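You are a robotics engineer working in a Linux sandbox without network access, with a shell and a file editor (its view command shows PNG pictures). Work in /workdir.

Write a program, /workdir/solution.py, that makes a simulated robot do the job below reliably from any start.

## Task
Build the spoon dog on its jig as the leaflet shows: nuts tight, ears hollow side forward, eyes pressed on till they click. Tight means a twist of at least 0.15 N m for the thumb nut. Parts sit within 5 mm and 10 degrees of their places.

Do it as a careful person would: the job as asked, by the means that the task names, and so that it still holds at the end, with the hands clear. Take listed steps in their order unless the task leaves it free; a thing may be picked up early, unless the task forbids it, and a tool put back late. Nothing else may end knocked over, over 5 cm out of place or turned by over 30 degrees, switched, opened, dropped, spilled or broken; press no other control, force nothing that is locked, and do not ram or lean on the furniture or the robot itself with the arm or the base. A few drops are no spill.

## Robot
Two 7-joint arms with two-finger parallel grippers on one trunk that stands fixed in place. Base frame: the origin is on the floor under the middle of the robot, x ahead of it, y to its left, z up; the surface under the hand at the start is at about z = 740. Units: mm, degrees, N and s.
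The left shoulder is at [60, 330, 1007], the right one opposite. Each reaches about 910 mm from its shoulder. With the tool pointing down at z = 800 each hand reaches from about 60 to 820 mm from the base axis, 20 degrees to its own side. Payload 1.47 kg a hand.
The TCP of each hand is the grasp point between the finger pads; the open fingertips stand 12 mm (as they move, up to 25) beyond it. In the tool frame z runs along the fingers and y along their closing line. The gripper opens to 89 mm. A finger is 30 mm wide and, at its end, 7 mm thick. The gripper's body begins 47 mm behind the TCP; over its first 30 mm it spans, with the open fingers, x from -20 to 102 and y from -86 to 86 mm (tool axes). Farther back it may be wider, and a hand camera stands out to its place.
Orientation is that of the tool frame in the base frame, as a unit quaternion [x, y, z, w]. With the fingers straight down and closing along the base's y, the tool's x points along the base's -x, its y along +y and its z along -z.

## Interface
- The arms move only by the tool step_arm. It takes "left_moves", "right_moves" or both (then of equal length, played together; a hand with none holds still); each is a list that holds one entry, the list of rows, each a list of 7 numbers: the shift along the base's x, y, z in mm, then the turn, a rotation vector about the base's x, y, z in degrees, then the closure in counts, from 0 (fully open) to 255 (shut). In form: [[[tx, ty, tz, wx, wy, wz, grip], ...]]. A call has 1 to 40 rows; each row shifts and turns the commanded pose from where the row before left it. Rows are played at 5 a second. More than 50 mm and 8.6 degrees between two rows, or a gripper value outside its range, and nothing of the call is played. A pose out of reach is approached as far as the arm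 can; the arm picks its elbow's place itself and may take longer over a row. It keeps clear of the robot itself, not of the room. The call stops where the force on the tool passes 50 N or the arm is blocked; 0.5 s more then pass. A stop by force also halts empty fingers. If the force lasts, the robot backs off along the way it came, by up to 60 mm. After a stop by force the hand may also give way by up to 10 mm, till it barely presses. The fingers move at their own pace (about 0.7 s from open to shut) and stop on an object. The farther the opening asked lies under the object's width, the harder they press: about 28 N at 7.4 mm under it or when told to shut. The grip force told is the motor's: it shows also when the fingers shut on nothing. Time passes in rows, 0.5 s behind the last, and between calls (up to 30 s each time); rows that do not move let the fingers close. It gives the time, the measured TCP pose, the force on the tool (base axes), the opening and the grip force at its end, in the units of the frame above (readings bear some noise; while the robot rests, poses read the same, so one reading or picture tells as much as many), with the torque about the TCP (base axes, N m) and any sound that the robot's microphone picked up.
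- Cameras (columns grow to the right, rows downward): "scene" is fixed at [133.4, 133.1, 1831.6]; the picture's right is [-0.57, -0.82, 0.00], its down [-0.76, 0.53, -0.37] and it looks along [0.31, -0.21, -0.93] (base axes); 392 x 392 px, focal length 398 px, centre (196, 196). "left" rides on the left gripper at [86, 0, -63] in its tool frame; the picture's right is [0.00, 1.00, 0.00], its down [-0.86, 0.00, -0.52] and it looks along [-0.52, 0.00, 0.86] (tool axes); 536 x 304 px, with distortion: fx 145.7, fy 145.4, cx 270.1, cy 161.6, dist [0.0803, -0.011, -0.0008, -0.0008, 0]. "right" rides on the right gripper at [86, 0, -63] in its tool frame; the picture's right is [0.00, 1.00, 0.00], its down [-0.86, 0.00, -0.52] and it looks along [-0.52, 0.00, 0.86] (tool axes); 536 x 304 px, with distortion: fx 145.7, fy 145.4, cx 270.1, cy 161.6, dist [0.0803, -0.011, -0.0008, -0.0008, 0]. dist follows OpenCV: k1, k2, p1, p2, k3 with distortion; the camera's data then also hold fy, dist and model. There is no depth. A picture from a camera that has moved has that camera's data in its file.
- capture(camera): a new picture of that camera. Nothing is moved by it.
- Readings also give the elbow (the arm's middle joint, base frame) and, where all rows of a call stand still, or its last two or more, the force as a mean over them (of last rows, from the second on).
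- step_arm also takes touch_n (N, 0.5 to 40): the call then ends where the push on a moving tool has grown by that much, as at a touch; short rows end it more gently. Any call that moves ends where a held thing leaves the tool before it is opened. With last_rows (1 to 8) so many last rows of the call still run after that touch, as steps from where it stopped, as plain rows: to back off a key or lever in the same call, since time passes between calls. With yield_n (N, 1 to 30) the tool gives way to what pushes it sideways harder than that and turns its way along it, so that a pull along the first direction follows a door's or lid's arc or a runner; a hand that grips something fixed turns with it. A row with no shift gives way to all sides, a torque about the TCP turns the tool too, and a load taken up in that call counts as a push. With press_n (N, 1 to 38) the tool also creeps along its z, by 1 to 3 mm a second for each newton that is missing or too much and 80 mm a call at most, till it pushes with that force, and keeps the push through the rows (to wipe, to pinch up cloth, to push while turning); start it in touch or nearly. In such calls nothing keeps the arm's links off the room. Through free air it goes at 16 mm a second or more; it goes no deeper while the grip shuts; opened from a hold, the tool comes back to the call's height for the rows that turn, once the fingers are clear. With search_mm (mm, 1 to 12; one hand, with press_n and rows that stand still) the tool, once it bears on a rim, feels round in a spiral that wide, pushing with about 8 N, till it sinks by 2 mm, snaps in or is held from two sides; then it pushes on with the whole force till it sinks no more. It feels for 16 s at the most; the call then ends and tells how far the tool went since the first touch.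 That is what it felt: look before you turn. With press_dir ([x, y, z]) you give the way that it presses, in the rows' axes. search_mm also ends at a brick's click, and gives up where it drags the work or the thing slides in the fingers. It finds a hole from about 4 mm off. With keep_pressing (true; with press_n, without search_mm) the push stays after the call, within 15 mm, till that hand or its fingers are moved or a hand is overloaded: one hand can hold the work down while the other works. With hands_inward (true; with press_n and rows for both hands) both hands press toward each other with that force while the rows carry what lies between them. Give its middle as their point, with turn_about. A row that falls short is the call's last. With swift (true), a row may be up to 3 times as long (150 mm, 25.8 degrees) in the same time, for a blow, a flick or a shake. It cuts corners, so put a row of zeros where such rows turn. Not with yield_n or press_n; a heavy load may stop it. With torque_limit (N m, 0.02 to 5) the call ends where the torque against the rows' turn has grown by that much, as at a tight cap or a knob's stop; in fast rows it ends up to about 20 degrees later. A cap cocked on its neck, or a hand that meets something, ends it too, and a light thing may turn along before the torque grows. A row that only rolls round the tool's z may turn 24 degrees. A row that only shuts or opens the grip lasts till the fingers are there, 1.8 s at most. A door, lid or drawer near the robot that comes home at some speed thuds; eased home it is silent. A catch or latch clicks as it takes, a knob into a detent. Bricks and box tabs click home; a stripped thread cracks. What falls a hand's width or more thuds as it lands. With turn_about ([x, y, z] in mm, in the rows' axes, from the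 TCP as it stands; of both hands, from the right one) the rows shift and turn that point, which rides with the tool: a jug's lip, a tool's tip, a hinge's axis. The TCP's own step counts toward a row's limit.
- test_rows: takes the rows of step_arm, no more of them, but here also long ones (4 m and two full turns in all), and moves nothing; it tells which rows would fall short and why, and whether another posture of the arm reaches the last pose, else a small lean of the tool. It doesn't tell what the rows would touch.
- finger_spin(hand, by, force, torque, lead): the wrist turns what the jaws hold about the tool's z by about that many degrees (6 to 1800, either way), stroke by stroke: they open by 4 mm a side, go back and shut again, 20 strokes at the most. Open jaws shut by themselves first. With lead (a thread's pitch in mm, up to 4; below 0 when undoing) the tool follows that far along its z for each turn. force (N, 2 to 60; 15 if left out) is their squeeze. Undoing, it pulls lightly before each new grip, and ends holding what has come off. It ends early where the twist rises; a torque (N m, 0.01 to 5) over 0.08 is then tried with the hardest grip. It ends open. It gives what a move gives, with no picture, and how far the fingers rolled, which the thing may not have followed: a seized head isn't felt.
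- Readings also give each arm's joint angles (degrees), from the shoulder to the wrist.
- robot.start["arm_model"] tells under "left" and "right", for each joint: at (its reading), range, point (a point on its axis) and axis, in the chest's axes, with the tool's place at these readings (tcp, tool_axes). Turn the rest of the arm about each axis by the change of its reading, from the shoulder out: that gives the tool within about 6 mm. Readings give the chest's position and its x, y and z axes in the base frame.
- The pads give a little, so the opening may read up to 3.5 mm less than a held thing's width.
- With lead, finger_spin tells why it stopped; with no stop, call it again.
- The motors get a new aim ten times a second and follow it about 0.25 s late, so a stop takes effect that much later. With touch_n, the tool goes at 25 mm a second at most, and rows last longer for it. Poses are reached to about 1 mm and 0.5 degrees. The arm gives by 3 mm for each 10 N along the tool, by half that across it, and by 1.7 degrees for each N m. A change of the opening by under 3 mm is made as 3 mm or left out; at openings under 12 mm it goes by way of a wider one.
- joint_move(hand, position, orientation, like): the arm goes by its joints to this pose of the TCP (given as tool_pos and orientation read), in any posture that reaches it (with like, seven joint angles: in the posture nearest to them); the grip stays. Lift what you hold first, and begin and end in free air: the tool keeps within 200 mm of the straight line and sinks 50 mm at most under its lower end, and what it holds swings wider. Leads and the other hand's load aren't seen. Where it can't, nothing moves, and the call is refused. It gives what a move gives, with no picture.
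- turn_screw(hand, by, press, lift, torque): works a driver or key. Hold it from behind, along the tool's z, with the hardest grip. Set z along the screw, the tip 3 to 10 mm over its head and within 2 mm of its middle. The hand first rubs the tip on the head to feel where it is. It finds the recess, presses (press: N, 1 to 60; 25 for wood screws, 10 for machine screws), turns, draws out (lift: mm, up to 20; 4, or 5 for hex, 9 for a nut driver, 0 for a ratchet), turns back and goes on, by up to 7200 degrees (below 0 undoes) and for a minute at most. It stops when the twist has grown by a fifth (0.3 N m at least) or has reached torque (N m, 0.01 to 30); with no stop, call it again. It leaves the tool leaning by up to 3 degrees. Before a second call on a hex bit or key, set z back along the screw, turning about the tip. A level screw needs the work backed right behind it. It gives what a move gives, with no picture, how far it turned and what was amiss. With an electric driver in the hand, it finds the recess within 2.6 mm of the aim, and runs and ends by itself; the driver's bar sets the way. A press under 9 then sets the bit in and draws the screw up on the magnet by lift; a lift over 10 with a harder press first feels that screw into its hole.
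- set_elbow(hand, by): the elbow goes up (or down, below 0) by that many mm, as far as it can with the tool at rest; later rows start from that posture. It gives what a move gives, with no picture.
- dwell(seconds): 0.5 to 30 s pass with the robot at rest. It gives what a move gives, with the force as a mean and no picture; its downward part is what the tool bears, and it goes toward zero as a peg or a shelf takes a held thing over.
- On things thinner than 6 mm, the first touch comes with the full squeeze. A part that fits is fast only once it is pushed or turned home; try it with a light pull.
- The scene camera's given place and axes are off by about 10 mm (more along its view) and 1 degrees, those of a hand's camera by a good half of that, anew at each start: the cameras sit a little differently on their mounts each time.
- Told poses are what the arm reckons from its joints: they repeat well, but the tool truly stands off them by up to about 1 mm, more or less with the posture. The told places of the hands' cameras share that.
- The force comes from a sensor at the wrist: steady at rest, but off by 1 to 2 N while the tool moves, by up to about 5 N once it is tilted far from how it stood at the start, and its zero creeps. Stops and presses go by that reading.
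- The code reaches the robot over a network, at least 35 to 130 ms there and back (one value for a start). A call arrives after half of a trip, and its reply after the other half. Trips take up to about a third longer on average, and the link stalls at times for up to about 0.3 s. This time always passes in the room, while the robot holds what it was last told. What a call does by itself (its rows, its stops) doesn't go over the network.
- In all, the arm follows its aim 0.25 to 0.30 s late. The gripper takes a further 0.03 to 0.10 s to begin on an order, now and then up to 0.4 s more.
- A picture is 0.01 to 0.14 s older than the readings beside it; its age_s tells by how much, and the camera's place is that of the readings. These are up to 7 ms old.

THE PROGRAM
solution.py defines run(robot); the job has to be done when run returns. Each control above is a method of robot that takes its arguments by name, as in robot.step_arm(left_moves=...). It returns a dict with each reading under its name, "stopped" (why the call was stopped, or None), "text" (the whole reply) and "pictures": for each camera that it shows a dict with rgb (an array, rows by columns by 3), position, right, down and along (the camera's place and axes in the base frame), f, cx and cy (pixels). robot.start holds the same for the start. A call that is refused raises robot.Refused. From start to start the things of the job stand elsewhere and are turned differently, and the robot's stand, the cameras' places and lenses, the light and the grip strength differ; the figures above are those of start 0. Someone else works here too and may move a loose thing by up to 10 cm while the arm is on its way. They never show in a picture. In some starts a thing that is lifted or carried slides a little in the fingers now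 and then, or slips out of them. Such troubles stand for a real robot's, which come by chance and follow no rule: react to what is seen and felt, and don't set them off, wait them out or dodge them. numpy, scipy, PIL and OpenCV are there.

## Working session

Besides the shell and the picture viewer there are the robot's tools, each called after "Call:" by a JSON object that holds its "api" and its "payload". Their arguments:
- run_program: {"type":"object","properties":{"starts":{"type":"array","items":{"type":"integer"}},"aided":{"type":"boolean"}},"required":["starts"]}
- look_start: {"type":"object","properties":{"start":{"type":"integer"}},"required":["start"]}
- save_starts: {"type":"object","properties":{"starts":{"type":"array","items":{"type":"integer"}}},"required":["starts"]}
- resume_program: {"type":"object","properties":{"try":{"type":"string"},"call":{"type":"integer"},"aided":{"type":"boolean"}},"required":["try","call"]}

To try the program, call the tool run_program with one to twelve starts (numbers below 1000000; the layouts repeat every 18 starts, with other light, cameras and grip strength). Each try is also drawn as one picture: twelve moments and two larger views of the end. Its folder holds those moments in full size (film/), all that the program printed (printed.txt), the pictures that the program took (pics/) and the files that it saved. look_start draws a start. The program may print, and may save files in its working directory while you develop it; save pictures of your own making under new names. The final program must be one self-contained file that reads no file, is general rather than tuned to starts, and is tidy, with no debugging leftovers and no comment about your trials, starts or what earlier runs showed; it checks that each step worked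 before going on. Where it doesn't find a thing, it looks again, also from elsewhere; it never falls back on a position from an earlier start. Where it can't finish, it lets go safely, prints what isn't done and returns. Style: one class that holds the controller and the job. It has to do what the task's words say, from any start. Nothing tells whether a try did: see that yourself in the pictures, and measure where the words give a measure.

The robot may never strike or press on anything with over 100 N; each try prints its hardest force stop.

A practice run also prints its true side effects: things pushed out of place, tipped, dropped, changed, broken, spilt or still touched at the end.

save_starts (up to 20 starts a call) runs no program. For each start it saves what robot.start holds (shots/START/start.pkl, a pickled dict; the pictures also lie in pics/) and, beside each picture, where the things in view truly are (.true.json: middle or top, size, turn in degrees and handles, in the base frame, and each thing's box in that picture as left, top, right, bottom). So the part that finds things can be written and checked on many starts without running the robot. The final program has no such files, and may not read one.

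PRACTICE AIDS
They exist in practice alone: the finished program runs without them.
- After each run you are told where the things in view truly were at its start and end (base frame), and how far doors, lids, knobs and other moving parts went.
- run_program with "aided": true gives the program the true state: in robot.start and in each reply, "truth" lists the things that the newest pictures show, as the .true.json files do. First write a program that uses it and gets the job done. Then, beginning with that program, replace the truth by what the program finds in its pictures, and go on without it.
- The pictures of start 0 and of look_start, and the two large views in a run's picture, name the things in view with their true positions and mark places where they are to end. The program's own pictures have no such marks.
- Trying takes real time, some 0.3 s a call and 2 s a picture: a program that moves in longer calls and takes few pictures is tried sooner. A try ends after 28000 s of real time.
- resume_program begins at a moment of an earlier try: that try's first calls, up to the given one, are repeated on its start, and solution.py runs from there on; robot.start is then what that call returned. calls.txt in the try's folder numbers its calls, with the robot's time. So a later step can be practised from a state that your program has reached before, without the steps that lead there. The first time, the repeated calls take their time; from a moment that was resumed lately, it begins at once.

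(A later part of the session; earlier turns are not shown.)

```bash
cd /workdir && cat src/j_job.py
```

```text
    # ------------------------------------------------------------ taking and leaving things

    def side_views(self, hand, base, away):
        """Two tool poses beside the given one that show what is before the fingers from different sides."""
        offsets = np.array(list(itertools.product((-50, -25, 0), (-45, -25, 0, 25, 45), (0, 25, 55))), float)
        moves = offsets @ np.array([base[:3, 0], base[:3, 1], away])
        tools = np.array([shift(move * share) @ base for move in moves for share in (0.25, 0.5, 0.75, 1)] + [base])
        clear = self.tool_room(hand, tools)
        joints, awkward = inverse(self.arms[hand], np.concatenate([tools[3::4], [base]]))
        fine = (clear[:-1].reshape(-1, 4).min(1) > min(12, clear[-1] - 2)) & np.isfinite(awkward[:-1])
        fine &= np.abs(joints[:-1] - joints[-1]).max(1) < 60
        if not fine.any():
            return base, base
        return [tools[3::4][np.where(fine, offsets @ [-0.6, side, -0.4], -np.inf).argmax()] for side in (1, -1)]

    def come_up_to(self, hand, target, away, short):
        """Brings the tool to that many mm short of a pose, by way of places that show it from different sides.
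        Returns the pictures from these places."""
        near, base = shift(away * short) @ target, shift(away * (short + 25)) @ target
        if np.isinf(inverse(self.arms[hand], base[None])[1][0]):
            base = near
        first, second = self.side_views(hand, base, away)
        self.travel(hand, first, 2)
        pictures = [self.picture(hand)]
        for way in ((base, second), (base, near)):
            self.line(hand, *way, stride=20.0, rest=2)
            pictures.append(self.picture(hand))
        return pictures

    def beside(self, thing):
        """All else that may hide a thing from a camera, the fingers that hold something included."""
        fingers = [make_thing(make_kind("fingers", finger_mesh(self.gap(hand)), 9.0), self.tool(hand))
                   for hand in HANDS if self.held[hand]]
        return [each for each in self.things if each is not thing] + fingers

    def locate(self, pictures, thing, T):
        """The pose, near the given one, that a loose or held thing has in close pictures."""
        seen = make_thing(thing.kind, T)
        level = stands(seen) and not self.holder(thing)
        doubt = np.array([2.5, 2.5, 1.5, *((0.4, 0.4, 2.5) if level else (3, 3, 4))])
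        if len(thing.likes) > 1 and not level:
            doubt[3:] = 8
        score = fit(pictures, seen, doubt, self.beside(thing), rounds=4)
        self.note("locate", thing.name, score, "was", thing.score, untwist(inv(T) @ seen.pose) * [1, 1, 1, 57.3, 57.3, 57.3])
        if score < min(0.33, 0.6 * thing.score):
            raise Lost(thing, f"the {thing.name} isn't where it was")
        if len(thing.likes) > 1:
            lean = Rotation.align_vectors(seen.pose[:3, 2], T[:3, 2])[0].as_matrix()
            return pose(lean @ T[:3, :3], middle_of(seen)) @ shift(-thing.middle)
        return seen.pose

    def take(self, thing, way, T):
        """Closes a hand on a thing that has about that pose."""
        hand, giver, tip = way.hand, self.holder(thing), finger_tip(way.width)
        self.set_gap(hand, opening(way.width))
        points = apply(inv(way.tool), thing.points)
        depth = tip - points[(np.abs(points[:, 0]) < 20) & (np.abs(points[:, 1]) < way.width / 2 + 12), 2].min()
        short = min(depth, 40) + 10
        T = self.locate(self.come_up_to(hand, T @ way.tool, -(T @ way.tool)[:3, 2], short), thing, T)
        target = over_floor(T @ way.tool, way.width, self.things) if way.low else T @ way.tool
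        if not giver:
            thing.pose, near = T, around(self.obstacles(hand, thing), target[:3, 3])
            if self.room(target[None], opening(way.width), near)[0] < -1.5:
                raise Trouble(f"no room for the fingers at the {thing.name}")
        self.line(hand, target @ shift(0, 0, 5 - short), stride=5.0)
        if way.low:
            self.feel(hand, target @ shift(0, 0, 5), 3.0, 1.5)
        else:
            self.feel(hand, target, 5.0, 4.0)
        self.note("at grasp", thing.name, (inv(target) @ self.tool(hand))[:3, 3])
        if (inv(target) @ self.tool(hand))[2, 3] < -2.5:
            self.line(hand, self.tool(hand) @ shift(0, 0, -short))
            raise Lost(thing, f"the fingers met something at the {thing.name}")
        self.set_gap(hand, 0.0)
        self.note("closed", self.gap(hand), "for", way.width, self.readings[hand + "_ft_force"])
        least = way.width - 4.5 if len(thing.likes) > 1 and way.then != "put down" else 0.8
        if not least < self.gap(hand) < way.width + 3.2:
            self.let_go(hand, short, way.width)
            raise Lost(thing, f"the fingers didn't close on the {thing.name}")
        in_hand = inv(self.tool(hand)) @ T
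        thing.in_hand = shift(0, -apply(in_hand, way.centre)[1], 0) @ in_hand
        width = thing.width if giver else None
        thing.width, thing.centre, thing.gap, thing.misses = way.width, way.centre, self.gap(hand), 0
        self.held[hand], thing.pose, thing.down = thing, self.tool(hand) @ thing.in_hand, -self.tool(hand)[2, :3]
        if giver:
            self.let_go(giver, 50, width)

    def let_go(self, hand, distance, width):
        """Opens the fingers and draws them back."""
        self.held[hand] = None
        self.set_gap(hand, opening(width))
        backs = [self.tool(hand) @ shift(0, 0, -length) for length in (distance, distance / 2, 12)]
        reached = np.isfinite(inverse(self.arms[hand], np.array(backs), self.joints(hand))[1])
        self.line(hand, backs[reached.argmax() if reached.any() else -1], stride=8.0)

    def lift(self, hand):
        """Raises what a hand has just taken: straight out of a rest, else slantwise away from what is near it."""
        thing = self.held[hand]
        ways = [Z] + [unit(turn(Z, yaw)[:3, 0] + rise * Z) for rise in (1.2, 0.4) for yaw in range(0, 360, 45)]
        lengths = (8, 13, 18, 24, 30, 37, 45)[2 * thing.racked:]
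        tools = np.array([shift(way * length) @ self.tool(hand) for way in ways for length in lengths])
        clear = self.tool_room(hand, tools).reshape(len(ways), -1).clip(None, 12)
        free = clear[0].min() > 6 and clear[0, 2:].min() > 10
        worth = clear.min(1) + 0.4 * clear[:, -1] + 2 * (np.arange(len(ways)) == 0)
        best = 0 if free or thing.racked else worth.argmax()
        self.note("lift", best, clear[0].min(), clear[best].min(), clear[best, -1])
        thing.racked = False
        self.line(hand, shift(ways[best] * (18 if free else 45)) @ self.tool(hand), stride=6.0)

    def watch(self, hand):
        """The other hand's pictures of what a hand holds, from sides square to its own camera's."""
        thing, pictures = self.held[hand], []
        points = apply(thing.in_hand, thinned(thing.points, thing.radius))
        sides_seen = [unit((self.tool(hand) @ MOUNT)[:3, 3] - middle_of(thing))]

        def dislike(tools, sides):
            eyes = (inv(self.tool(hand)) @ tools @ MOUNT)[:, None, None, :3, 3]
            sights = points[:, None] + unit(eyes - points[:, None]) * np.vstack([5, 12, 22, 35, 55, 80, 110])
            screened = hand_distance(sights.reshape(-1, 3), self.gap(hand)).reshape(sights.shape[:3]).min(2) < 0
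            return 6 * screened.mean(1) + 5 * ((sides @ np.transpose(sides_seen)) ** 2).sum(1)

        self.set_gap(other(hand), 60.0)
        for _ in range(2):
            with contextlib.suppress(Blocked):
                pictures.append(self.look_at(other(hand), middle_of(thing), 115 + 0.6 * thing.radius, dislike))
                sides_seen.append(unit(camera(pictures[-1])[:3, 3] - middle_of(thing)))
                self.note("watch", sides_seen[-1] * 10, norm(camera(pictures[-1])[:3, 3] - middle_of(thing)), "own", sides_seen[0] * 10)
        self.park(other(hand))
        return pictures

    def measure_hold(self, hand, own, watched):
        """Fits the pose that a thing has in the hand, where it may have slid, to that hand's own pictures and the
        other hand's; returns how far it was off."""
        thing, tool = self.held[hand], self.tool(hand)
        pictures = [Record(**{**vars(picture), "told": tool, "load": picture.load[:0]}) for picture in own] + watched
        axes, others = tool @ shift(apply(thing.in_hand, thing.centre)), self.beside(thing)

        def refit(T, doubt=(0.8, 0.5, 0.8, 1.5, 2, 1.5)):
            guess = make_thing(thing.kind, T)
            guess.score = fit(pictures, guess, np.array(doubt), others, axes, rounds=4)
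            return guess

        seen = refit(thing.pose)
        self.note("  first fit", seen.score)
        for drop, swing in sorted(itertools.product((0, 7, 14, 21), (0, -10, 10, -20, 20, -30, 30)), key=norm):
            slide = shift(drop * thing.down) @ turn(Y, np.degrees(swing / max(thing.radius, 40)))
            guess = refit(axes @ slide @ inv(axes) @ thing.pose, (1.5, 0.6, 3, 2.5, 7 if thing.radius > 12 else 3, 4))
            if guess.score > max(1.1 * seen.score, seen.score + max(guess.marks, 25) ** -0.5):
                seen = refit(guess.pose)
            if seen.score > 0.5 or not watched:
                break
        change = apart(thing.kind, seen.pose, thing.pose)
        self.note("in hand", thing.name, drop, swing, seen.score, seen.marks,
                  apply(inv(tool) @ seen.pose, thing.centre) - apply(thing.in_hand, thing.centre), untwist(inv(tool) @ seen.pose @ inv(thing.in_hand))[3:] * 57.3)
        if seen.score < 0.3:
            thing.misses += 1
            raise Trouble(f"the {thing.name} can't be made out in the fingers")
        thing.pose, thing.in_hand = seen.pose, inv(tool) @ seen.pose
        thing.misses += 0.4 * (change > 3)
        return change

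    def set_aside(self, hand, goal):
        """Sets what a hand holds down on the table, from a little above."""
        thing = self.held[hand]
        target = goal @ inv(thing.in_hand)
        self.line(hand, shift(0, 0, 12) @ target, stride=6.0)
        self.feel(hand, shift(0, 0, -4) @ target, 3.0, 1.5)
        self.note("set down", thing.name, (inv(goal) @ thing.pose)[:3, 3])
        self.let_go(hand, 40, thing.width)
        if not (stands(thing) and thing.pose[2, 2] > 0):
            self.look_closely(thing)

    def put_down(self, hand):
        """Feels what a hand holds down onto the table, however it may sit in the fingers."""
        thing = self.held[hand]
        self.park(other(hand))
        turns = np.array([facing((0, 0, 0), 0, lean) @ turn(Z, roll) for lean in (0, 25, 50)
                          for roll in range(0, 360, 90 if lean else 360)])
        riding = np.concatenate([apply(thing.in_hand, thing.points), hand_points(round(self.gap(hand)))])
        turns[:, 2, 3] = 30 - apply(turns, riding)[..., 2].min(1)
        points = thinned(self.obstacles(hand, with_other=False), 8.0)
        for goals in self.places_aside(thing, turns @ thing.in_hand):
            tools = goals @ inv(thing.in_hand)
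            cost = self.posture_cost(hand, tools, points)[0] + apply(goals, thing.middle[None])[:, 0, 2] / 6
            cost[(self.tool_room(hand, tools) < 10) | (self.tool_room(hand, shift(0, 0, -22) @ tools) < 5)] = np.inf
            if np.isfinite(cost).any():
                self.travel(hand, tools[cost.argmin()])
                self.feel(hand, shift(0, 0, -60) @ self.tool(hand), 3.0, 3.0)
                return self.let_go(hand, 60, thing.width + 15)
        raise Trouble(f"no room to put the {thing.name} down")

    def carry_out(self, way):
        """Does the next move of a plan: takes its thing, sets it down or passes it on."""
        hand, thing = way.hand, way.thing
        self.note("way", thing.name, hand, way.then, way.cost, "width", way.width, "tip", apply(way.tool, finger_tip(way.width) * Z),
                  "z", way.tool[:3, 2], "leans", [round(angle((T @ way.tool)[:3, 2], -Z)) for T in way.poses])
        self.park(other(hand))
        if not self.held[hand]:
            self.take(thing, way, way.poses[0])
            thing.misses = MOST_MISSES * (way.then == "put down")
            return self.lift(hand)
        halt = way.meeting if way.then == "pass" else shift(0, 0, 30) @ way.poses[-1]
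        self.travel(hand, halt @ inv(thing.in_hand), 2)
        if self.measure_hold(hand, [self.picture(hand)], self.watch(hand)) > 3:
            return
        if way.then == "pass":
            self.take(thing, way.taker, thing.pose)
        else:
            self.set_aside(hand, way.poses[-1])

    # ------------------------------------------------------------ mounting

    def align(self, pictures, support):
        """Fits the pose that a support has for the hand that took the pictures, and carries the dog along."""
        before, turns = support.pose, [1.0, 1.0, 3.0]
        if support.kind is not SKULL:
            support.pose = pose(self.jig.pose[:3, :3], middle_of(support)) @ shift(-support.middle)
            turns = [0.03, 0.03, 0.1]
        score = fit(pictures, support, np.array([1.8, 1.8, 1.2, *turns]),
                    [each for each in self.things if each not in self.held.values()], rounds=4)
        change = shift(middle_of(support) - apply(before, support.middle))
        self.note("align", support.name, score, support.marks, untwist(inv(before) @ support.pose) * [1, 1, 1, 57.3, 57.3, 57.3])
        if score < 0.22:
            support.pose = before
            raise Trouble(f"the {support.name} isn't as it should be")
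        for thing in self.things:
            if thing is not support and support.kind is not SKULL and (thing.placed or thing is self.jig):
                thing.pose = change @ thing.pose

    def agree_on(self, pictures, support):
        """Shifts pictures so that they show a support where it is known to be."""
        for picture in pictures:
            seen = make_thing(support.kind, support.pose)
            score = fit([picture], seen, np.array([1.2, 1.2, 1.2, 0.02, 0.02, 0.02]), self.beside(support))
            self.note("  agree", score, seen.marks, middle_of(support) - middle_of(seen))
            if score > 0.25:
                picture.told = shift(middle_of(support) - middle_of(seen)) @ picture.told
        return pictures

    def press(self, hand, force, rows=9, aside=(0, 0)):
        """Pushes down with that force, aslant by as much as the arm gives outward under it, and moves aside."""
        outward = unit((self.tool(hand)[:3, 3] - self.arms[hand].point[0]) * [1, 1, 0])
        self.play(hand, [[*np.divide(aside, 3), 0, 0, 0, 0, self.grip[hand]]] * 3 + self.still(hand, rows - 3),
                  press_n=force, press_dir=unit(-Z - 0.26 * outward).tolist())

    def off_seat(self, hand, goal):
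        return self.held[hand].pose[:3, 3] - goal[:3, 3]

    def peck(self, hand, step, goal, spot):
        """Lowers the held part over a spot near its seat till it touches or is well in. Tells where it then is."""
< truncated lines 252-300 >
...4))
        rise, pull = self.tool(hand)[2, 3] - tool[2, 3], hanging - self.force(hand)[2]
        self.note("  thread", stopped, rise, pull)
        if pull > 1.0:
            self.feel(hand, shift(0, 0, -1) @ tool, pull, 1.0)
        return pull > 1.0 or stopped and rise < 3

    def insert(self, hand, step, goal):
        """Puts the held part on its seat, or as far as it goes by hand, from just over it."""
        over = shift(0, 0, step.entry + 14) @ goal @ inv(self.held[hand].in_hand)
        try:
            self.line(hand, over, shift(0, 0, -10) @ over, stride=2.5, rest=4)
            hanging = self.force(hand)[2]
            if not self.find_way_in(hand, step, goal) or step.finish == "rest" and not self.lower(hand, step, goal):
                raise Trouble(f"the {step.name} stays {self.off_seat(hand, goal)[2]:.1f} mm off its seat")
            if step.finish == "screw" and not self.start_thread(hand, hanging):
                raise Trouble(f"the {step.name}'s thread hasn't caught")
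        except Trouble:
            self.line(hand, shift(0, 0, over[2, 3] - self.tool(hand)[2, 3]) @ self.tool(hand), stride=5.0)
            raise

    def tighten(self, hand):
        """Spins a nut down its stud and tells whether it got tight."""
        for _ in range(5):
            reply = self.call("finger_spin", hand=hand, by=1800, force=20, torque=NUT_TORQUE, lead=PITCH)
            self.grip[hand] = counts(self.gap(hand))
            self.note("spin", reply.get("fingers rolled"), self.tool(hand)[:3, 3])
            if "torque asked for" in (reply["stopped"] or ""):
                return True
            if self.gap(hand) < 10:
                break
        return False

    def tighten_again(self, nut):
        """Goes back to a nut on its stud, spins it on and tells whether it got tight."""
        ways = [way for hand in HANDS for way in self.cheapest(hand, nut, False, nut.pose @ nut.likes, True)]
        if not ways:
            return False
        way = min(ways, key=lambda way: way.cost)
        target = way.poses[0] @ way.tool
        self.park(other(way.hand))
        self.set_gap(way.hand, opening(way.width))
        pictures = self.come_up_to(way.hand, target, Z, 30)
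        fits = [make_thing(NUT, shift(0, 0, rise) @ nut.pose) for rise in (0, 4, 8)]
        seen = max(fits, key=lambda each: fit(pictures, each, np.array([2, 2, 2, 0.5, 0.5, 1]), self.beside(nut)))
        self.feel(way.hand, shift(middle_of(seen) - middle_of(nut)) @ target, 5.0, 3.0)
        self.set_gap(way.hand, 0.0)
        tight = self.tighten(way.hand)
        self.let_go(way.hand, 35, way.width)
        return tight

    def press_till_click(self, hand, forces):
        """Presses ever harder, and gives way to the sideways force, which would cock an eye on its pin."""
        start, zero, given = self.tool(hand)[2, 3], self.force(hand), np.zeros(2)
        for force in forces:
            if not self.clicked() and start - self.tool(hand)[2, 3] < 3:
                aside = 0.7 * (self.force(hand) - zero)[:2].clip(-4, 4)
                self.press(hand, force, aside=aside)
                given += aside
                self.note("press", force, self.tool(hand)[2, 3] - start, self.force(hand) - zero)
        self.press(hand, 5, 12, -given)
        self.note("eased", self.tool(hand)[2, 3] - start, self.readings[hand + "_ft_force"])

    def press_from_above(self, eye):
        """Presses an eye that sits on its pin home with the shut fingers' tips."""
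        top = middle_of(eye) + (eye.middle[2] + finger_tip(0)) * Z
        tools, choices = np.array([facing(top, yaw) for yaw in range(0, 360, 15)]), []
        for hand in HANDS:
            points = self.obstacles(hand, eye, with_other=False)
            awkward = self.posture_cost(hand, shift(0, 0, 25) @ tools, thinned(points, 12.0))[0]
            awkward -= self.room(tools, 0, around(points, top)).clip(None, 3)
            choices.append((awkward.min(), hand, tools[awkward.argmin()]))
        _, hand, target = min(choices, key=lambda choice: choice[0])
        self.park(other(hand))
        self.set_gap(hand, 0.0)
        self.travel(hand, shift(0, 0, 25) @ target)
        self.line(hand, shift(0, 0, 8) @ target, stride=5.0)
        if self.feel(hand, shift(0, 0, -3) @ target, 3.0, 1.0):
            self.note("tips", self.tool(hand)[:3, 3] - target[:3, 3])
            self.press_till_click(hand, (15, 22, 28, 33, 38, 38))
        self.line(hand, shift(0, 0, 30) @ target, stride=6.0)
        self.set_gap(hand, 20.0)

    def clicked(self):
        """Whether an eye was heard to click on, and not to pop off since."""
        heard = " ".join(self.sounds)
        return max(heard.rfind("snap"), heard.rfind("click")) > heard.rfind("pop")

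    def mount(self, step, way):
        """Puts the part that a hand holds in its place, lets go and checks the result. Tells if it did: a part
        that has moved much in the fingers needs a new plan."""
        hand, thing, support = way.hand, way.thing, self.find(step.support)
        self.park(other(hand))
        like = inv(support.pose @ step.seat) @ way.poses[-1]
        pictures = self.come_up_to(hand, way.poses[-1] @ inv(thing.in_hand), Z, step.entry + 20)
        self.align(pictures, support)
        change = self.measure_hold(hand, pictures, self.agree_on(self.watch(hand), support))
        self.sounds, goal = [], support.pose @ step.seat @ like
        if len(thing.likes) > 1:
            goal = goal @ turn(Z, heading(inv(goal) @ thing.pose) * goal[2, 2])
        if change > 8 or change > 2.5 and not self.cheapest(hand, thing, False, goal[None], step.finish == "screw"):
            return False
        self.insert(hand, step, goal)
        if step.finish == "click":
            self.press_till_click(hand, (12, 18, 23, 28))
        self.held[hand], thing.placed, step.thing = None, True, thing
        step.fast = self.tighten(hand) if step.finish == "screw" else step.finish == "rest" or self.clicked()
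        thing.pose = support.pose @ step.seat
        self.let_go(hand, 35, thing.width)
        base, pictures = self.tool(hand), []
        for view in self.side_views(hand, base, Z):
            self.line(hand, base, view, rest=2)
            pictures.append(self.picture(hand))
        self.check(step, pictures)
        return True

    def shown_in_place(self, step, pictures):
        """How well the pictures bear out that a step's part is on its seat."""
        seen, others = make_thing(step.kind, step.thing.pose), [each for each in self.things if each is not step.thing]
        pivot = shift(seen.pose[:3, 3] + Z * (POST_TOP + 10) * (step.seat[2, 3] < 0))
        score = fit(pictures, seen, np.array([1.0, 1.0, 2.0, 2.5, 2.5, 2.5]), others, pivot, rounds=4)
        self.note("inspect", step.name, score, seen.marks, middle_of(seen) - middle_of(step.thing), untwist(inv(step.thing.pose) @ seen.pose)[3:] * 57.3)
        return score

    def check(self, step, pictures):
        """Makes sure that a step's part is in its place and fast. One that isn't to be seen there is looked for;
        if it is nowhere else and was felt or heard to go home, it is taken to be hidden in its place."""
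        thing = step.thing
        if self.shown_in_place(step, pictures) < 0.42 and self.shown_in_place(step, self.views_of(thing)) < 0.42:
            self.things.remove(thing)
            self.doubted.append(thing)
            try:
                self.recover(thing)
            finally:
                self.doubted.remove(thing)
                if thing.kind in self.missing() and (step.fast or step.finish == "click"):
                    self.things.append(thing)
            if thing not in self.things:
                step.thing = None
                raise Trouble(f"the {step.name} has come off")
            print(f"The {step.name} can't be made out in its place.")
        if step.finish == "click" and not step.fast:
            self.press_from_above(thing)
            step.fast = self.clicked()
        if step.finish == "screw" and not step.fast:
            step.fast = self.tighten_again(thing)
        if not step.fast:
            if step.finish == "click":
                thing.pose, thing.placed, thing.racked, step.thing = shift(0, 0, 1.2) @ thing.pose, False, True, None
            raise Trouble(f"the {step.name} isn't fast")

    # ------------------------------------------------------------ the job

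    def way_aside(self, thing):
        for rests in (usual_rests(thing), thing.rests):
            ways = list(itertools.islice(self.ways_aside(thing, rests), 3))
            if ways:
                return min(ways, key=lambda way: way.cost)
        raise Trouble(f"no way to set the {thing.name} aside")

    def way_to_clear(self, step):
        """The next move in setting aside what a hand holds to no purpose, or what lies where the dog is to stand."""
        things = [thing for thing in self.held.values() if thing and thing.kind is not step.kind]
        if not any(self.held.values()) and step in self.steps[:5]:
            things = [thing for thing in self.loose(NUT) + self.loose(EYE) if on_slab(middle_of(thing), self.jig, -4)]
        for thing in things:
            with contextlib.suppress(Trouble):
                return self.way_aside(thing)
        return None

    def loose(self, kind):
        return [thing for thing in self.things if thing.kind is kind and not thing.placed]

    def recover(self, thing):
        """Looks for a thing that has gone from its place, and closely at all that turns up."""
        known = list(self.things)
        self.search([thing.kind], near=middle_of(thing))
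        for found in [each for each in self.things if each not in known and each.grips and not each.racked]:
            self.look_closely(found)

    def fell_in_place(self, step, thing):
        """Whether a part that was lost over its seat has come down on it, or a nut on the dog near it."""
        seat = make_thing(step.kind, self.find(step.support).pose @ step.seat)
        reach = 70 if step.kind is NUT else 35
        if thing.kind is not step.kind or norm((middle_of(seat) - middle_of(thing))[:2]) > reach:
            return False
        pictures, fits = self.views_of(seat), []
        for rise in (0, step.entry / 2, step.entry):
            fits.append(make_thing(step.kind, shift(0, 0, rise) @ seat.pose))
            fits[-1].score = fit(pictures, fits[-1], np.array([1.5, 1.5, 2, 4, 4, 6]), self.things, rounds=4)
        seen = max(fits, key=lambda each: each.score)
        self.note("fell in place?", [(each.score, apart(step.kind, each.pose, seat.pose)) for each in fits])
        if seen.score < 0.45 or (seen.pose - seat.pose)[2, 3] < -2.5:
            seen = perched_nut(pictures, middle_of(seat), self.things) if step.kind is NUT and pictures else None
            self.note("perched?", seen and (seen.score, seen.marks, middle_of(seen), seen.pose[:3, 2]))
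            if not seen or seen.score < 0.36:
                return False
        seen.racked = True
        self.things.append(seen)
        if apart(step.kind, seen.pose, seat.pose) < (step.entry if step.finish == "screw" else 3):
            seen.pose, seen.placed, step.thing, step.fast = seat.pose, True, seen, step.finish == "rest"
        return True

    def next_way(self, step):
        """The next move toward a step's end."""
        for hand, thing in self.held.items():
            if thing and thing.misses >= MOST_MISSES:
                self.put_down(hand)
                raise Lost(thing, f"the {thing.name} was put down")
        if not self.loose(step.kind):
            self.recover(make_thing(step.kind, self.jig.pose))
        things = [thing for thing in self.loose(step.kind) if self.holder(thing)] or self.loose(step.kind)
        if not things:
            raise Trouble(f"no {step.kind.name} is to be seen")
        return self.way_to_clear(step) or self.plan(sorted(things, key=lambda thing: -thing.pose[2, 2]), step)

    def do(self, step):
        """Does one step of the leaflet, with new tries after mishaps."""
        mishaps, lost = [], None
        for _ in range(60):
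            way = None
            try:
                if lost:
                    thing, lost = lost, None
                    if not self.fell_in_place(step, thing):
                        self.recover(thing)
                if step.thing:
                    return self.check(step, [])
                way = self.next_way(step)
                if way.then != "mount" or not self.holder(way.thing):
                    self.carry_out(way)
                elif self.mount(step, way):
                    return
            except Trouble as trouble:
                self.note("TROUBLE", trouble)
                print(f"At the {step.name}: {trouble}.")
                mishaps.append(str(trouble))
                if isinstance(trouble, Lost) and not self.holder(trouble.thing):
                    lost = trouble.thing
                    self.things.remove(lost)
                for thing in filter(None, self.held.values()):
                    thing.misses += 1 if way else MOST_MISSES
                if way and ("slipped" not in mishaps[-1] or mishaps.count(mishaps[-1]) > 1):
                    self.shunned.append(way)
                if len(mishaps) > 16 or not way and mishaps.count(mishaps[-1]) > 2:
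                    break
        raise Trouble(f"the {step.name} can't be mounted: {mishaps[-1] if mishaps else 'too many moves'}")

    def prepare(self):
        pictures = self.find_the_jig()
        self.calibrate_cameras(pictures)
        self.search(self.missing(), pictures[6:])

    def last_look(self):
        """Checks once more the parts that no nut holds, and mounts again those that have come off."""
        for kinds in ((TAIL,), (EYE, EAR)):
            steps = [step for step in self.steps if step.kind in kinds]
            pictures = self.views_of(steps[0].thing, 150)
            for step in steps:
                if self.shown_in_place(step, pictures) < 0.42:
                    self.do(step)

    def withdraw(self):
        """Sets down what a hand still holds and takes both hands away from the work."""
        for hand in sorted(HANDS, key=lambda hand: not self.held[hand]):
            try:
                if self.held[hand]:
                    self.put_down(hand)
                self.park(hand)
            except Trouble as trouble:
                print(f"The {hand} hand stays where it is: {trouble}.")

    def build(self):
        try:
            self.prepare()
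            for step in self.steps:
                self.do(step)
            self.last_look()
        except Exception as trouble:
            self.note("STOPPED", traceback.format_exc())
            print(f"Stopped: {trouble}.")
        self.withdraw()
        left = [step.name for step in self.steps if not (step.thing and step.fast)]
        print("Not done: " + ", ".join(left) + "." if left else "The spoon dog is built.")
```

```bash
cd /workdir && sed -n 250,302p src/j_job.py
```

```text
    def peck(self, hand, step, goal, spot):
        """Lowers the held part over a spot near its seat till it touches or is well in. Tells where it then is."""
        off = self.off_seat(hand, goal)
        rise = max(step.entry + 3.5 - off[2], 4.0 * (off[2] < step.entry + 1.5))
        moves = [(0, 0, rise / 2), (0, 0, rise / 2), (*(spot - off[:2]), 0), (0, 0, 0)]
        self.play(hand, [[*move, 0, 0, 0, self.grip[hand]] for move in moves])
        self.feel(hand, shift(0, 0, step.inside - 4.5 - self.off_seat(hand, goal)[2]) @ self.tool(hand), 3.0, 1.0)
        self.note("  peck", spot, self.off_seat(hand, goal))
        return self.off_seat(hand, goal)

    def find_way_in(self, hand, step, goal):
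        """Pecks about over a seat till the held part goes in. A shallow seat is told by the height of its rim."""
        inside, tries = step.inside, []
        if step.finish != "rest":
            aside, sink = {"click": (4.0, 2.5), "screw": (5.0, 1.5)}[step.finish]
            inside = self.peck(hand, step, goal, np.array([0.0, aside]))[2] - sink
        reach = step.play + min(1.6 + 0.8 * self.held[hand].misses, 2.4)
        for _ in range(12):
            tries.append(self.peck(hand, step, goal, likeliest_hole(np.array(tries), step.play, reach)))
            if tries[-1][2] < inside:
                self.note("  in after", len(tries), step.name, tries[-1])
                return True
        return False

    def lower(self, hand, step, goal):
        """Lowers a part that has gone in onto its seat, working it free where it catches. Tells if it got there,
        or so near that it settles by itself."""
        near, deep = 4.5 if step.kind is TONGUE else 2.8, 5.5 if step.kind is TAIL else 2.8
        for force in (3, 4, 6, 8, 4, 6, 8):
            before = self.off_seat(hand, goal)[2]
            met = self.feel(hand, shift(0, 0, -before - deep - 1) @ self.tool(hand), force, 2.0 if before > 8 else 1.0)
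            short = self.off_seat(hand, goal)[2]
            self.note("  down", self.off_seat(hand, goal), met, self.readings[hand + "_ft_force"])
            if not met or short < 1.5 or short < near and before - short < 0.4:
                break
            if force == 8:
                self.play(hand, self.still(hand, 3), press_n=7, search_mm=2, press_dir=[0, 0, -1])
                self.note("  search", self.off_seat(hand, goal))
                self.press(hand, 1, 6)
        return -deep < self.off_seat(hand, goal)[2] < near

    def start_thread(self, hand, hanging):
        """Turns a nut on its stud's tip and tells by a light pull whether the thread has caught: the pull is
        stopped, or the dog's weight is added to the force that the nut gave when it hung free."""
        tool, axis = self.tool(hand), shift(middle_of(self.held[hand]))
        turns = (25, 50, 75, 50, 25, 0) if self.joints(hand)[6] < -90 else (-25, -50, -75)
        tools = [axis @ turn(Z, degrees) @ inv(axis) @ tool for degrees in turns]
        self.play(hand, rows_along([tool, *tools], self.grip[hand], 2.0) + self.still(hand))
        tool = self.tool(hand)
        stopped = self.feel(hand, shift(0, 0, 4.5) @ tool, 2.2, 1.0)
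        self.play(hand, self.still(hand, 4))
        rise, pull = self.tool(hand)[2, 3] - tool[2, 3], hanging - self.force(hand)[2]
        self.note("  thread", stopped, rise, pull)
```

```bash
cd /workdir && sed -n 1,270p src/h_robot.py
```

```text
# ---------------------------------------------------------------- the controller and the job

class Trouble(Exception):
    """A step didn't go as planned."""


class Blocked(Trouble):
    """A hand can't get where it is to go."""


class Lost(Trouble):
    """A thing isn't where it was thought to be."""

    def __init__(self, thing, message):
        super().__init__(message)
        self.thing = thing


def facing(place, yaw=0.0, lean=0.0):
    """A tool pose with the fingers down, leaning that far away from the camera's side."""
    return shift(place) @ turn(Z, yaw) @ turn(Y, 180 - lean)


SLANTS = ((-0.7, 0.5, 1), (-0.2, -0.8, 1), (0.3, 0.3, 1))  # three sides from which to look at a thing


def other(hand):
    return HANDS[hand == "left"]


def viewpoints(target, distance):
    """Tool poses whose cameras show a point from about that far, and how far each view is from the ideal."""
    attitudes = [(lean, 0) for lean in (0, -20, 20, -40, 40, -60, -80)] + list(itertools.product((25, 60), (90, -90)))
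    tools = np.array([facing(target, yaw, lean) @ turn(Z, roll)
                      for yaw in range(0, 360, 20) for lean, roll in attitudes])
    tilts, farther = np.array(list(itertools.product((0, 14, 28), (1.0, 1.25, 1.6, 2.2)))).T
    backs = np.array([shift(-apply(MOUNT, turn(X, tilt)[:3, 2] * length))
                      for tilt, length in zip(tilts, distance * farther)])
    return (tools[:, None] @ backs).reshape(-1, 4, 4), np.tile((tilts / 30) ** 2 + 4 * (farther - 1), len(tools))


def from_side(wish, yaw=None):
    """A rating of views by how nearly they are from the wished direction, with the tool turned to that yaw."""
    def dislike(tools, sides):
        askew = 0 if yaw is None else angle(tools[:, :3, 0] * [1, 1, 0], facing((0, 0, 0), yaw)[:3, 0])
        return (angle(sides, wish) / 15) ** 2 + (askew / 40) ** 2
    return dislike


class SpoonDog:
    def __init__(self, robot):
        self.robot = robot
        self.readings = dict(robot.start)
        self.arms = {hand: make_arm(robot.start["arm_model"][hand], robot.start["chest position"]) for hand in HANDS}
        self.mounts = {hand: MOUNT.copy() for hand in HANDS}
        self.grip = {hand: 0.0 for hand in HANDS}
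        self.held = {hand: None for hand in HANDS}
        self.trail = {hand: [] for hand in HANDS}
        self.things = []
        self.steps = leaflet_steps()
        self.jig = None
        self.sounds = []
        self.doubted = []
        self.shunned = []
        self.searches = 0
        self.unexplored = TALLEST_PART

    # ------------------------------------------------------------ readings and single calls

    def tool(self, hand):
        rotation = Rotation.from_quat(self.readings[hand + "_orientation"]).as_matrix()
        return pose(rotation, self.readings[hand + "_tool_pos"])

    def joints(self, hand):
        """The arm's posture. Of the two sets of shoulder angles that give it, the one with less twist."""
        joints = np.array(self.readings[hand + "_joint angles"], float)
        if abs(joints[0]) + abs(joints[2]) > 180:
            joints[:3] = joints[0] % 360 - 180, -joints[1], joints[2] % 360 - 180
        return joints

    def gap(self, hand):
        return float(self.readings[hand + "_finger_gap"])

    def force(self, hand):
        """The force on the tool, as a mean where the last call ended at rest."""
        return np.array(self.readings.get(hand + "_mean force", self.readings[hand + "_ft_force"]), float)

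    def call(self, control, **arguments):
        try:
            reply = getattr(self.robot, control)(**arguments)
        except self.robot.Refused as refusal:
            raise Trouble(f"{control} was refused: {refusal}") from refusal
        if "left_tool_pos" in reply or "right_tool_pos" in reply:
            self.readings = {**{key: value for key, value in self.readings.items() if "mean" not in key}, **reply}
            for hand, thing in self.held.items():
                if thing:
                    thing.pose = self.tool(hand) @ thing.in_hand
        if reply.get("heard"):
            self.sounds.append(str(reply["heard"]))
            self.note("heard", reply["heard"])
        return reply

    def play(self, hand, rows, **options):
        """Plays rows with one hand and tells why they were stopped, if they were."""
        for first in range(0, len(rows), 40):
            stopped = self.call("step_arm", **{hand + "_moves": [rows[first:first + 40]]}, **options)["stopped"]
            dropped = "left the tool" in (stopped or "")
            for holder, thing in self.held.items():
                if thing and (dropped or self.gap(holder) < thing.gap - max(0.8, 0.3 * thing.gap)):
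                    self.check_hold(holder)
            if stopped:
                return stopped
        return None

    def check_hold(self, hand):
        """Tells, once the fingers have come to rest, what has become of a thing that has moved between them."""
        thing = self.held[hand]
        self.call("step_arm", **{hand + "_moves": [self.still(hand, 2)]})
        thing.gap = self.gap(hand)
        if thing.gap < 0.8:
            self.held[hand] = None
            raise Lost(thing, f"the {thing.name} slipped out of the fingers")
        thing.misses += MOST_MISSES
        raise Trouble(f"the {thing.name} has slid in the fingers")

    def still(self, hand, count=1):
        return [[0.0] * 6 + [self.grip[hand]]] * count

    def line(self, hand, *tools, stride=25.0, rest=1, **options):
        """Moves the tool straight through the poses."""
        for way in (tools, tools[-1:]):
            rows = rows_along([self.tool(hand), *way], self.grip[hand], stride)
            stopped = self.play(hand, rows + self.still(hand, rest), **options)
            miss = inv(tools[-1]) @ self.tool(hand)
            if stopped or norm(miss[:3, 3]) > 25 or turned(miss) > 8:
                break
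            if norm(miss[:3, 3]) < 2 + stride / 6 and turned(miss) < 3:
                return
        raise Blocked(f"the {hand} hand didn't get where it was sent: {stopped or 'it fell short'}")

    def set_gap(self, hand, gap):
        if self.grip[hand] != counts(gap):
            self.grip[hand] = counts(gap)
            self.play(hand, self.still(hand))

    def picture(self, hand):
        shot = self.call("capture", camera=hand)["pictures"][hand]
        picture = make_picture(shot, hand, round(self.gap(hand), 1), self.mounts)
        if self.held[hand]:
            picture.load = apply(self.held[hand].in_hand, self.held[hand].mesh.faces)
        return picture

    def feel(self, hand, target, force, stride=2.0, **options):
        """Moves the tool slowly to a pose and tells whether it met something on the way."""
        rows = rows_along([self.tool(hand), target], self.grip[hand], stride) + self.still(hand)
        return bool(self.play(hand, rows, touch_n=force, **options))

    # ------------------------------------------------------------ keeping clear

    def above_floor(self, tools, points):
        """For each tool pose, how far points that ride with the tool stay from the floor and the wall."""
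        heights = tools[:, 2, :3] @ points.T + tools[:, 2, 3:]
        least = heights.min(1) - TABLE - self.unexplored
        if self.jig:
            wall = self.jig.pose[0, 3] + TABLE_TOP[0][1]
            least = np.minimum(least, wall - (tools[:, 0, :3] @ points.T + tools[:, 0, 3:]).max(1))
        rows, columns = np.nonzero((heights < TABLE + 40) & (least > 0)[:, None])
        low = (tools[rows, :3, :3] @ points[columns, :, None])[..., 0] + tools[rows, :3, 3]
        np.minimum.at(least, rows, low[:, 2] - floor_under(low, self.things))
        return least

    def obstacles(self, hand, skip=None, with_other=True):
        """Points on all that a hand has to keep clear of."""
        points = [apply(thing.pose, thing.points) for thing in self.things + self.doubted
                  if thing not in (skip, self.held[hand])]
        if with_other:
            points.append(apply(self.tool(other(hand)), hand_points(round(self.gap(other(hand))))))
        return np.concatenate(points + [TRUNK])

    def room(self, tools, gap, points):
        """For each tool pose, how far the hand stays from the floor, which it may graze, and from the points."""
        clear = self.above_floor(tools, hand_points(round(gap))) + 1.0
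        free = clear > 0
        clear[free] = np.minimum(clear[free], hand_clearance(tools[free], gap, points))
        return clear

    def load_room(self, hand, tools, points):
        """For each tool pose, how far what the hand holds stays from the floor and from the points."""
        if not self.held[hand]:
            return np.full(len(tools), np.inf)
        load = apply(self.held[hand].in_hand, thinned(self.held[hand].points, 4.0))
        nearest = cKDTree(points).query(apply(tools, load), distance_upper_bound=30)[0].min(1)
        return np.minimum(nearest, self.above_floor(tools, load))

    def tool_room(self, hand, tools):
        """For each tool pose, how far the hand as it is, and what it holds, stay from all else."""
        points = self.obstacles(hand)
        near = cKDTree(tools[:, :3, 3]).query(points, distance_upper_bound=300)[0]
        points = np.concatenate([points[near < 60], thinned(points[(near >= 60) & (near < 300)], 6.0), TRUNK[:1]])
        return np.minimum(self.room(tools, self.gap(hand), points), self.load_room(hand, tools, points))

    def arm_room(self, hand, joints, points):
        """For each posture, how far the arm's links stay from the table and the points."""
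        middles, radii = link_balls(self.arms[hand], joints)
        distance = np.minimum(cKDTree(points).query(middles, distance_upper_bound=130)[0], middles[..., 2] - TABLE)
        return (distance - radii).min(1)

    def between_arms(self, hand, joints, their_joints):
        """For postures of both arms, how far the links of one stay from the links of the other."""
        middles, radii = link_balls(self.arms[hand], joints)
        theirs = link_balls(self.arms[other(hand)], their_joints)[0]
        return (norm(middles[:, :, None] - theirs[:, None]) - radii - radii[:, None]).min((1, 2))

    def link_room(self, hand, joints):
        """For each posture, how far the arm's links stay from all else, and its hand from the other arm's links."""
        tools, theirs = forward(self.arms[hand], joints)[0], self.joints(other(hand))[None]
        middles, radii = link_balls(self.arms[other(hand)], theirs)
        to_hand = hand_distance(apply(inv(tools), middles[0]).reshape(-1, 3), self.gap(hand)).reshape(len(tools), -1)
        return np.min([self.arm_room(hand, joints, thinned(self.obstacles(hand)[:-len(TRUNK)], 10.0)),
                       self.between_arms(hand, joints, theirs), (to_hand - radii).min(1)], 0)

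    def posture_cost(self, hand, tools, points):
        """How awkward each tool pose is for the arm; infinite out of reach or with a link at the points."""
        if not len(tools):
            return np.zeros(0), np.zeros((0, 7))
        joints, awkward = inverse(self.arms[hand], tools)
        return np.where(self.arm_room(hand, joints, points) > 0, awkward, np.inf), joints

    # ------------------------------------------------------------ longer moves

    def lifted(self, hand, joints, height):
        """A posture with the tool about that much higher, drawn in toward the shoulder."""
        if not height:
            return joints
        arm = self.arms[hand]
        tool = forward(arm, joints[None])[0]
        inward = (arm.point[0] - tool[0, :3, 3]) * [1, 1, 0]
        tool[0, :3, 3] += height * (Z + unit(inward) * np.clip((norm(inward) - 450) / 300, 0, 0.7))
        result = inverse(arm, tool, joints, 10)[0][0]
        result[6] = joints[6]
        return result

    def detours(self, hand, start, goal):
        """Ways between two postures, each as the postures to pass: first straight or over the things, where an empty
        hand clears all that may stand on the table, then back the way it came, then round the things. A load may
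        also keep low till it is near."""
        arm, chance = self.arms[hand], np.random.default_rng(len(self.shunned))
        ends = forward(arm, np.array([start, goal]))[0]
        span = (ends[1] - ends[0])[:3, 3] * [1, 1, 0]
        rises = [(0, 0), (0, 50), (50, 0), (50, 50), (50, 120), (120, 50), (120, 120), (200, 200), (280, 280)]
        if norm(span) > 130 and not self.held[hand]:
            lowest = [apply(T, hand_points(round(self.gap(hand))))[:, 2].min() for T in ends]
            rises.insert(0, np.maximum(0, TABLE + TALLEST_PART + 20 - np.array(lowest)))
        for back, (first, last) in itertools.product((0, 70), rises):
            out, before = inverse(arm, ends @ shift(0, 0, -back), np.array([start, goal]), 8)[0]
            yield [start, out, self.lifted(hand, out, first), self.lifted(hand, before, last), before, goal]
        for short, bearing, rise in itertools.product((100, 150, 200), (0, -35, 35, -70, 70), (8, 35)):
            if self.held[hand] and norm(span) > short + 20:
                move = span - short * apply(turn(Z, bearing), unit(span)) + rise * Z
                moves = np.outer([0.25, 0.5, 0.75, 1, 1], move) + np.outer([0.6, 0.4, 0.2, 0, 0], rise * Z)
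                moves[-1, 2] = max(rise, (ends[1] - ends[0])[2, 3])
                passed, awkward = inverse(arm, np.array([shift(move) for move in moves]) @ ends[0], start, 14)
                if np.isfinite(awkward).all() and np.abs(np.diff([start, *passed], axis=0)).max() < 60:
                    yield [start, *passed, goal]
        back = []
        for stops in self.trail[hand][::-1]:
            back += stops[::-1]
            for rise in (0, 150):
```

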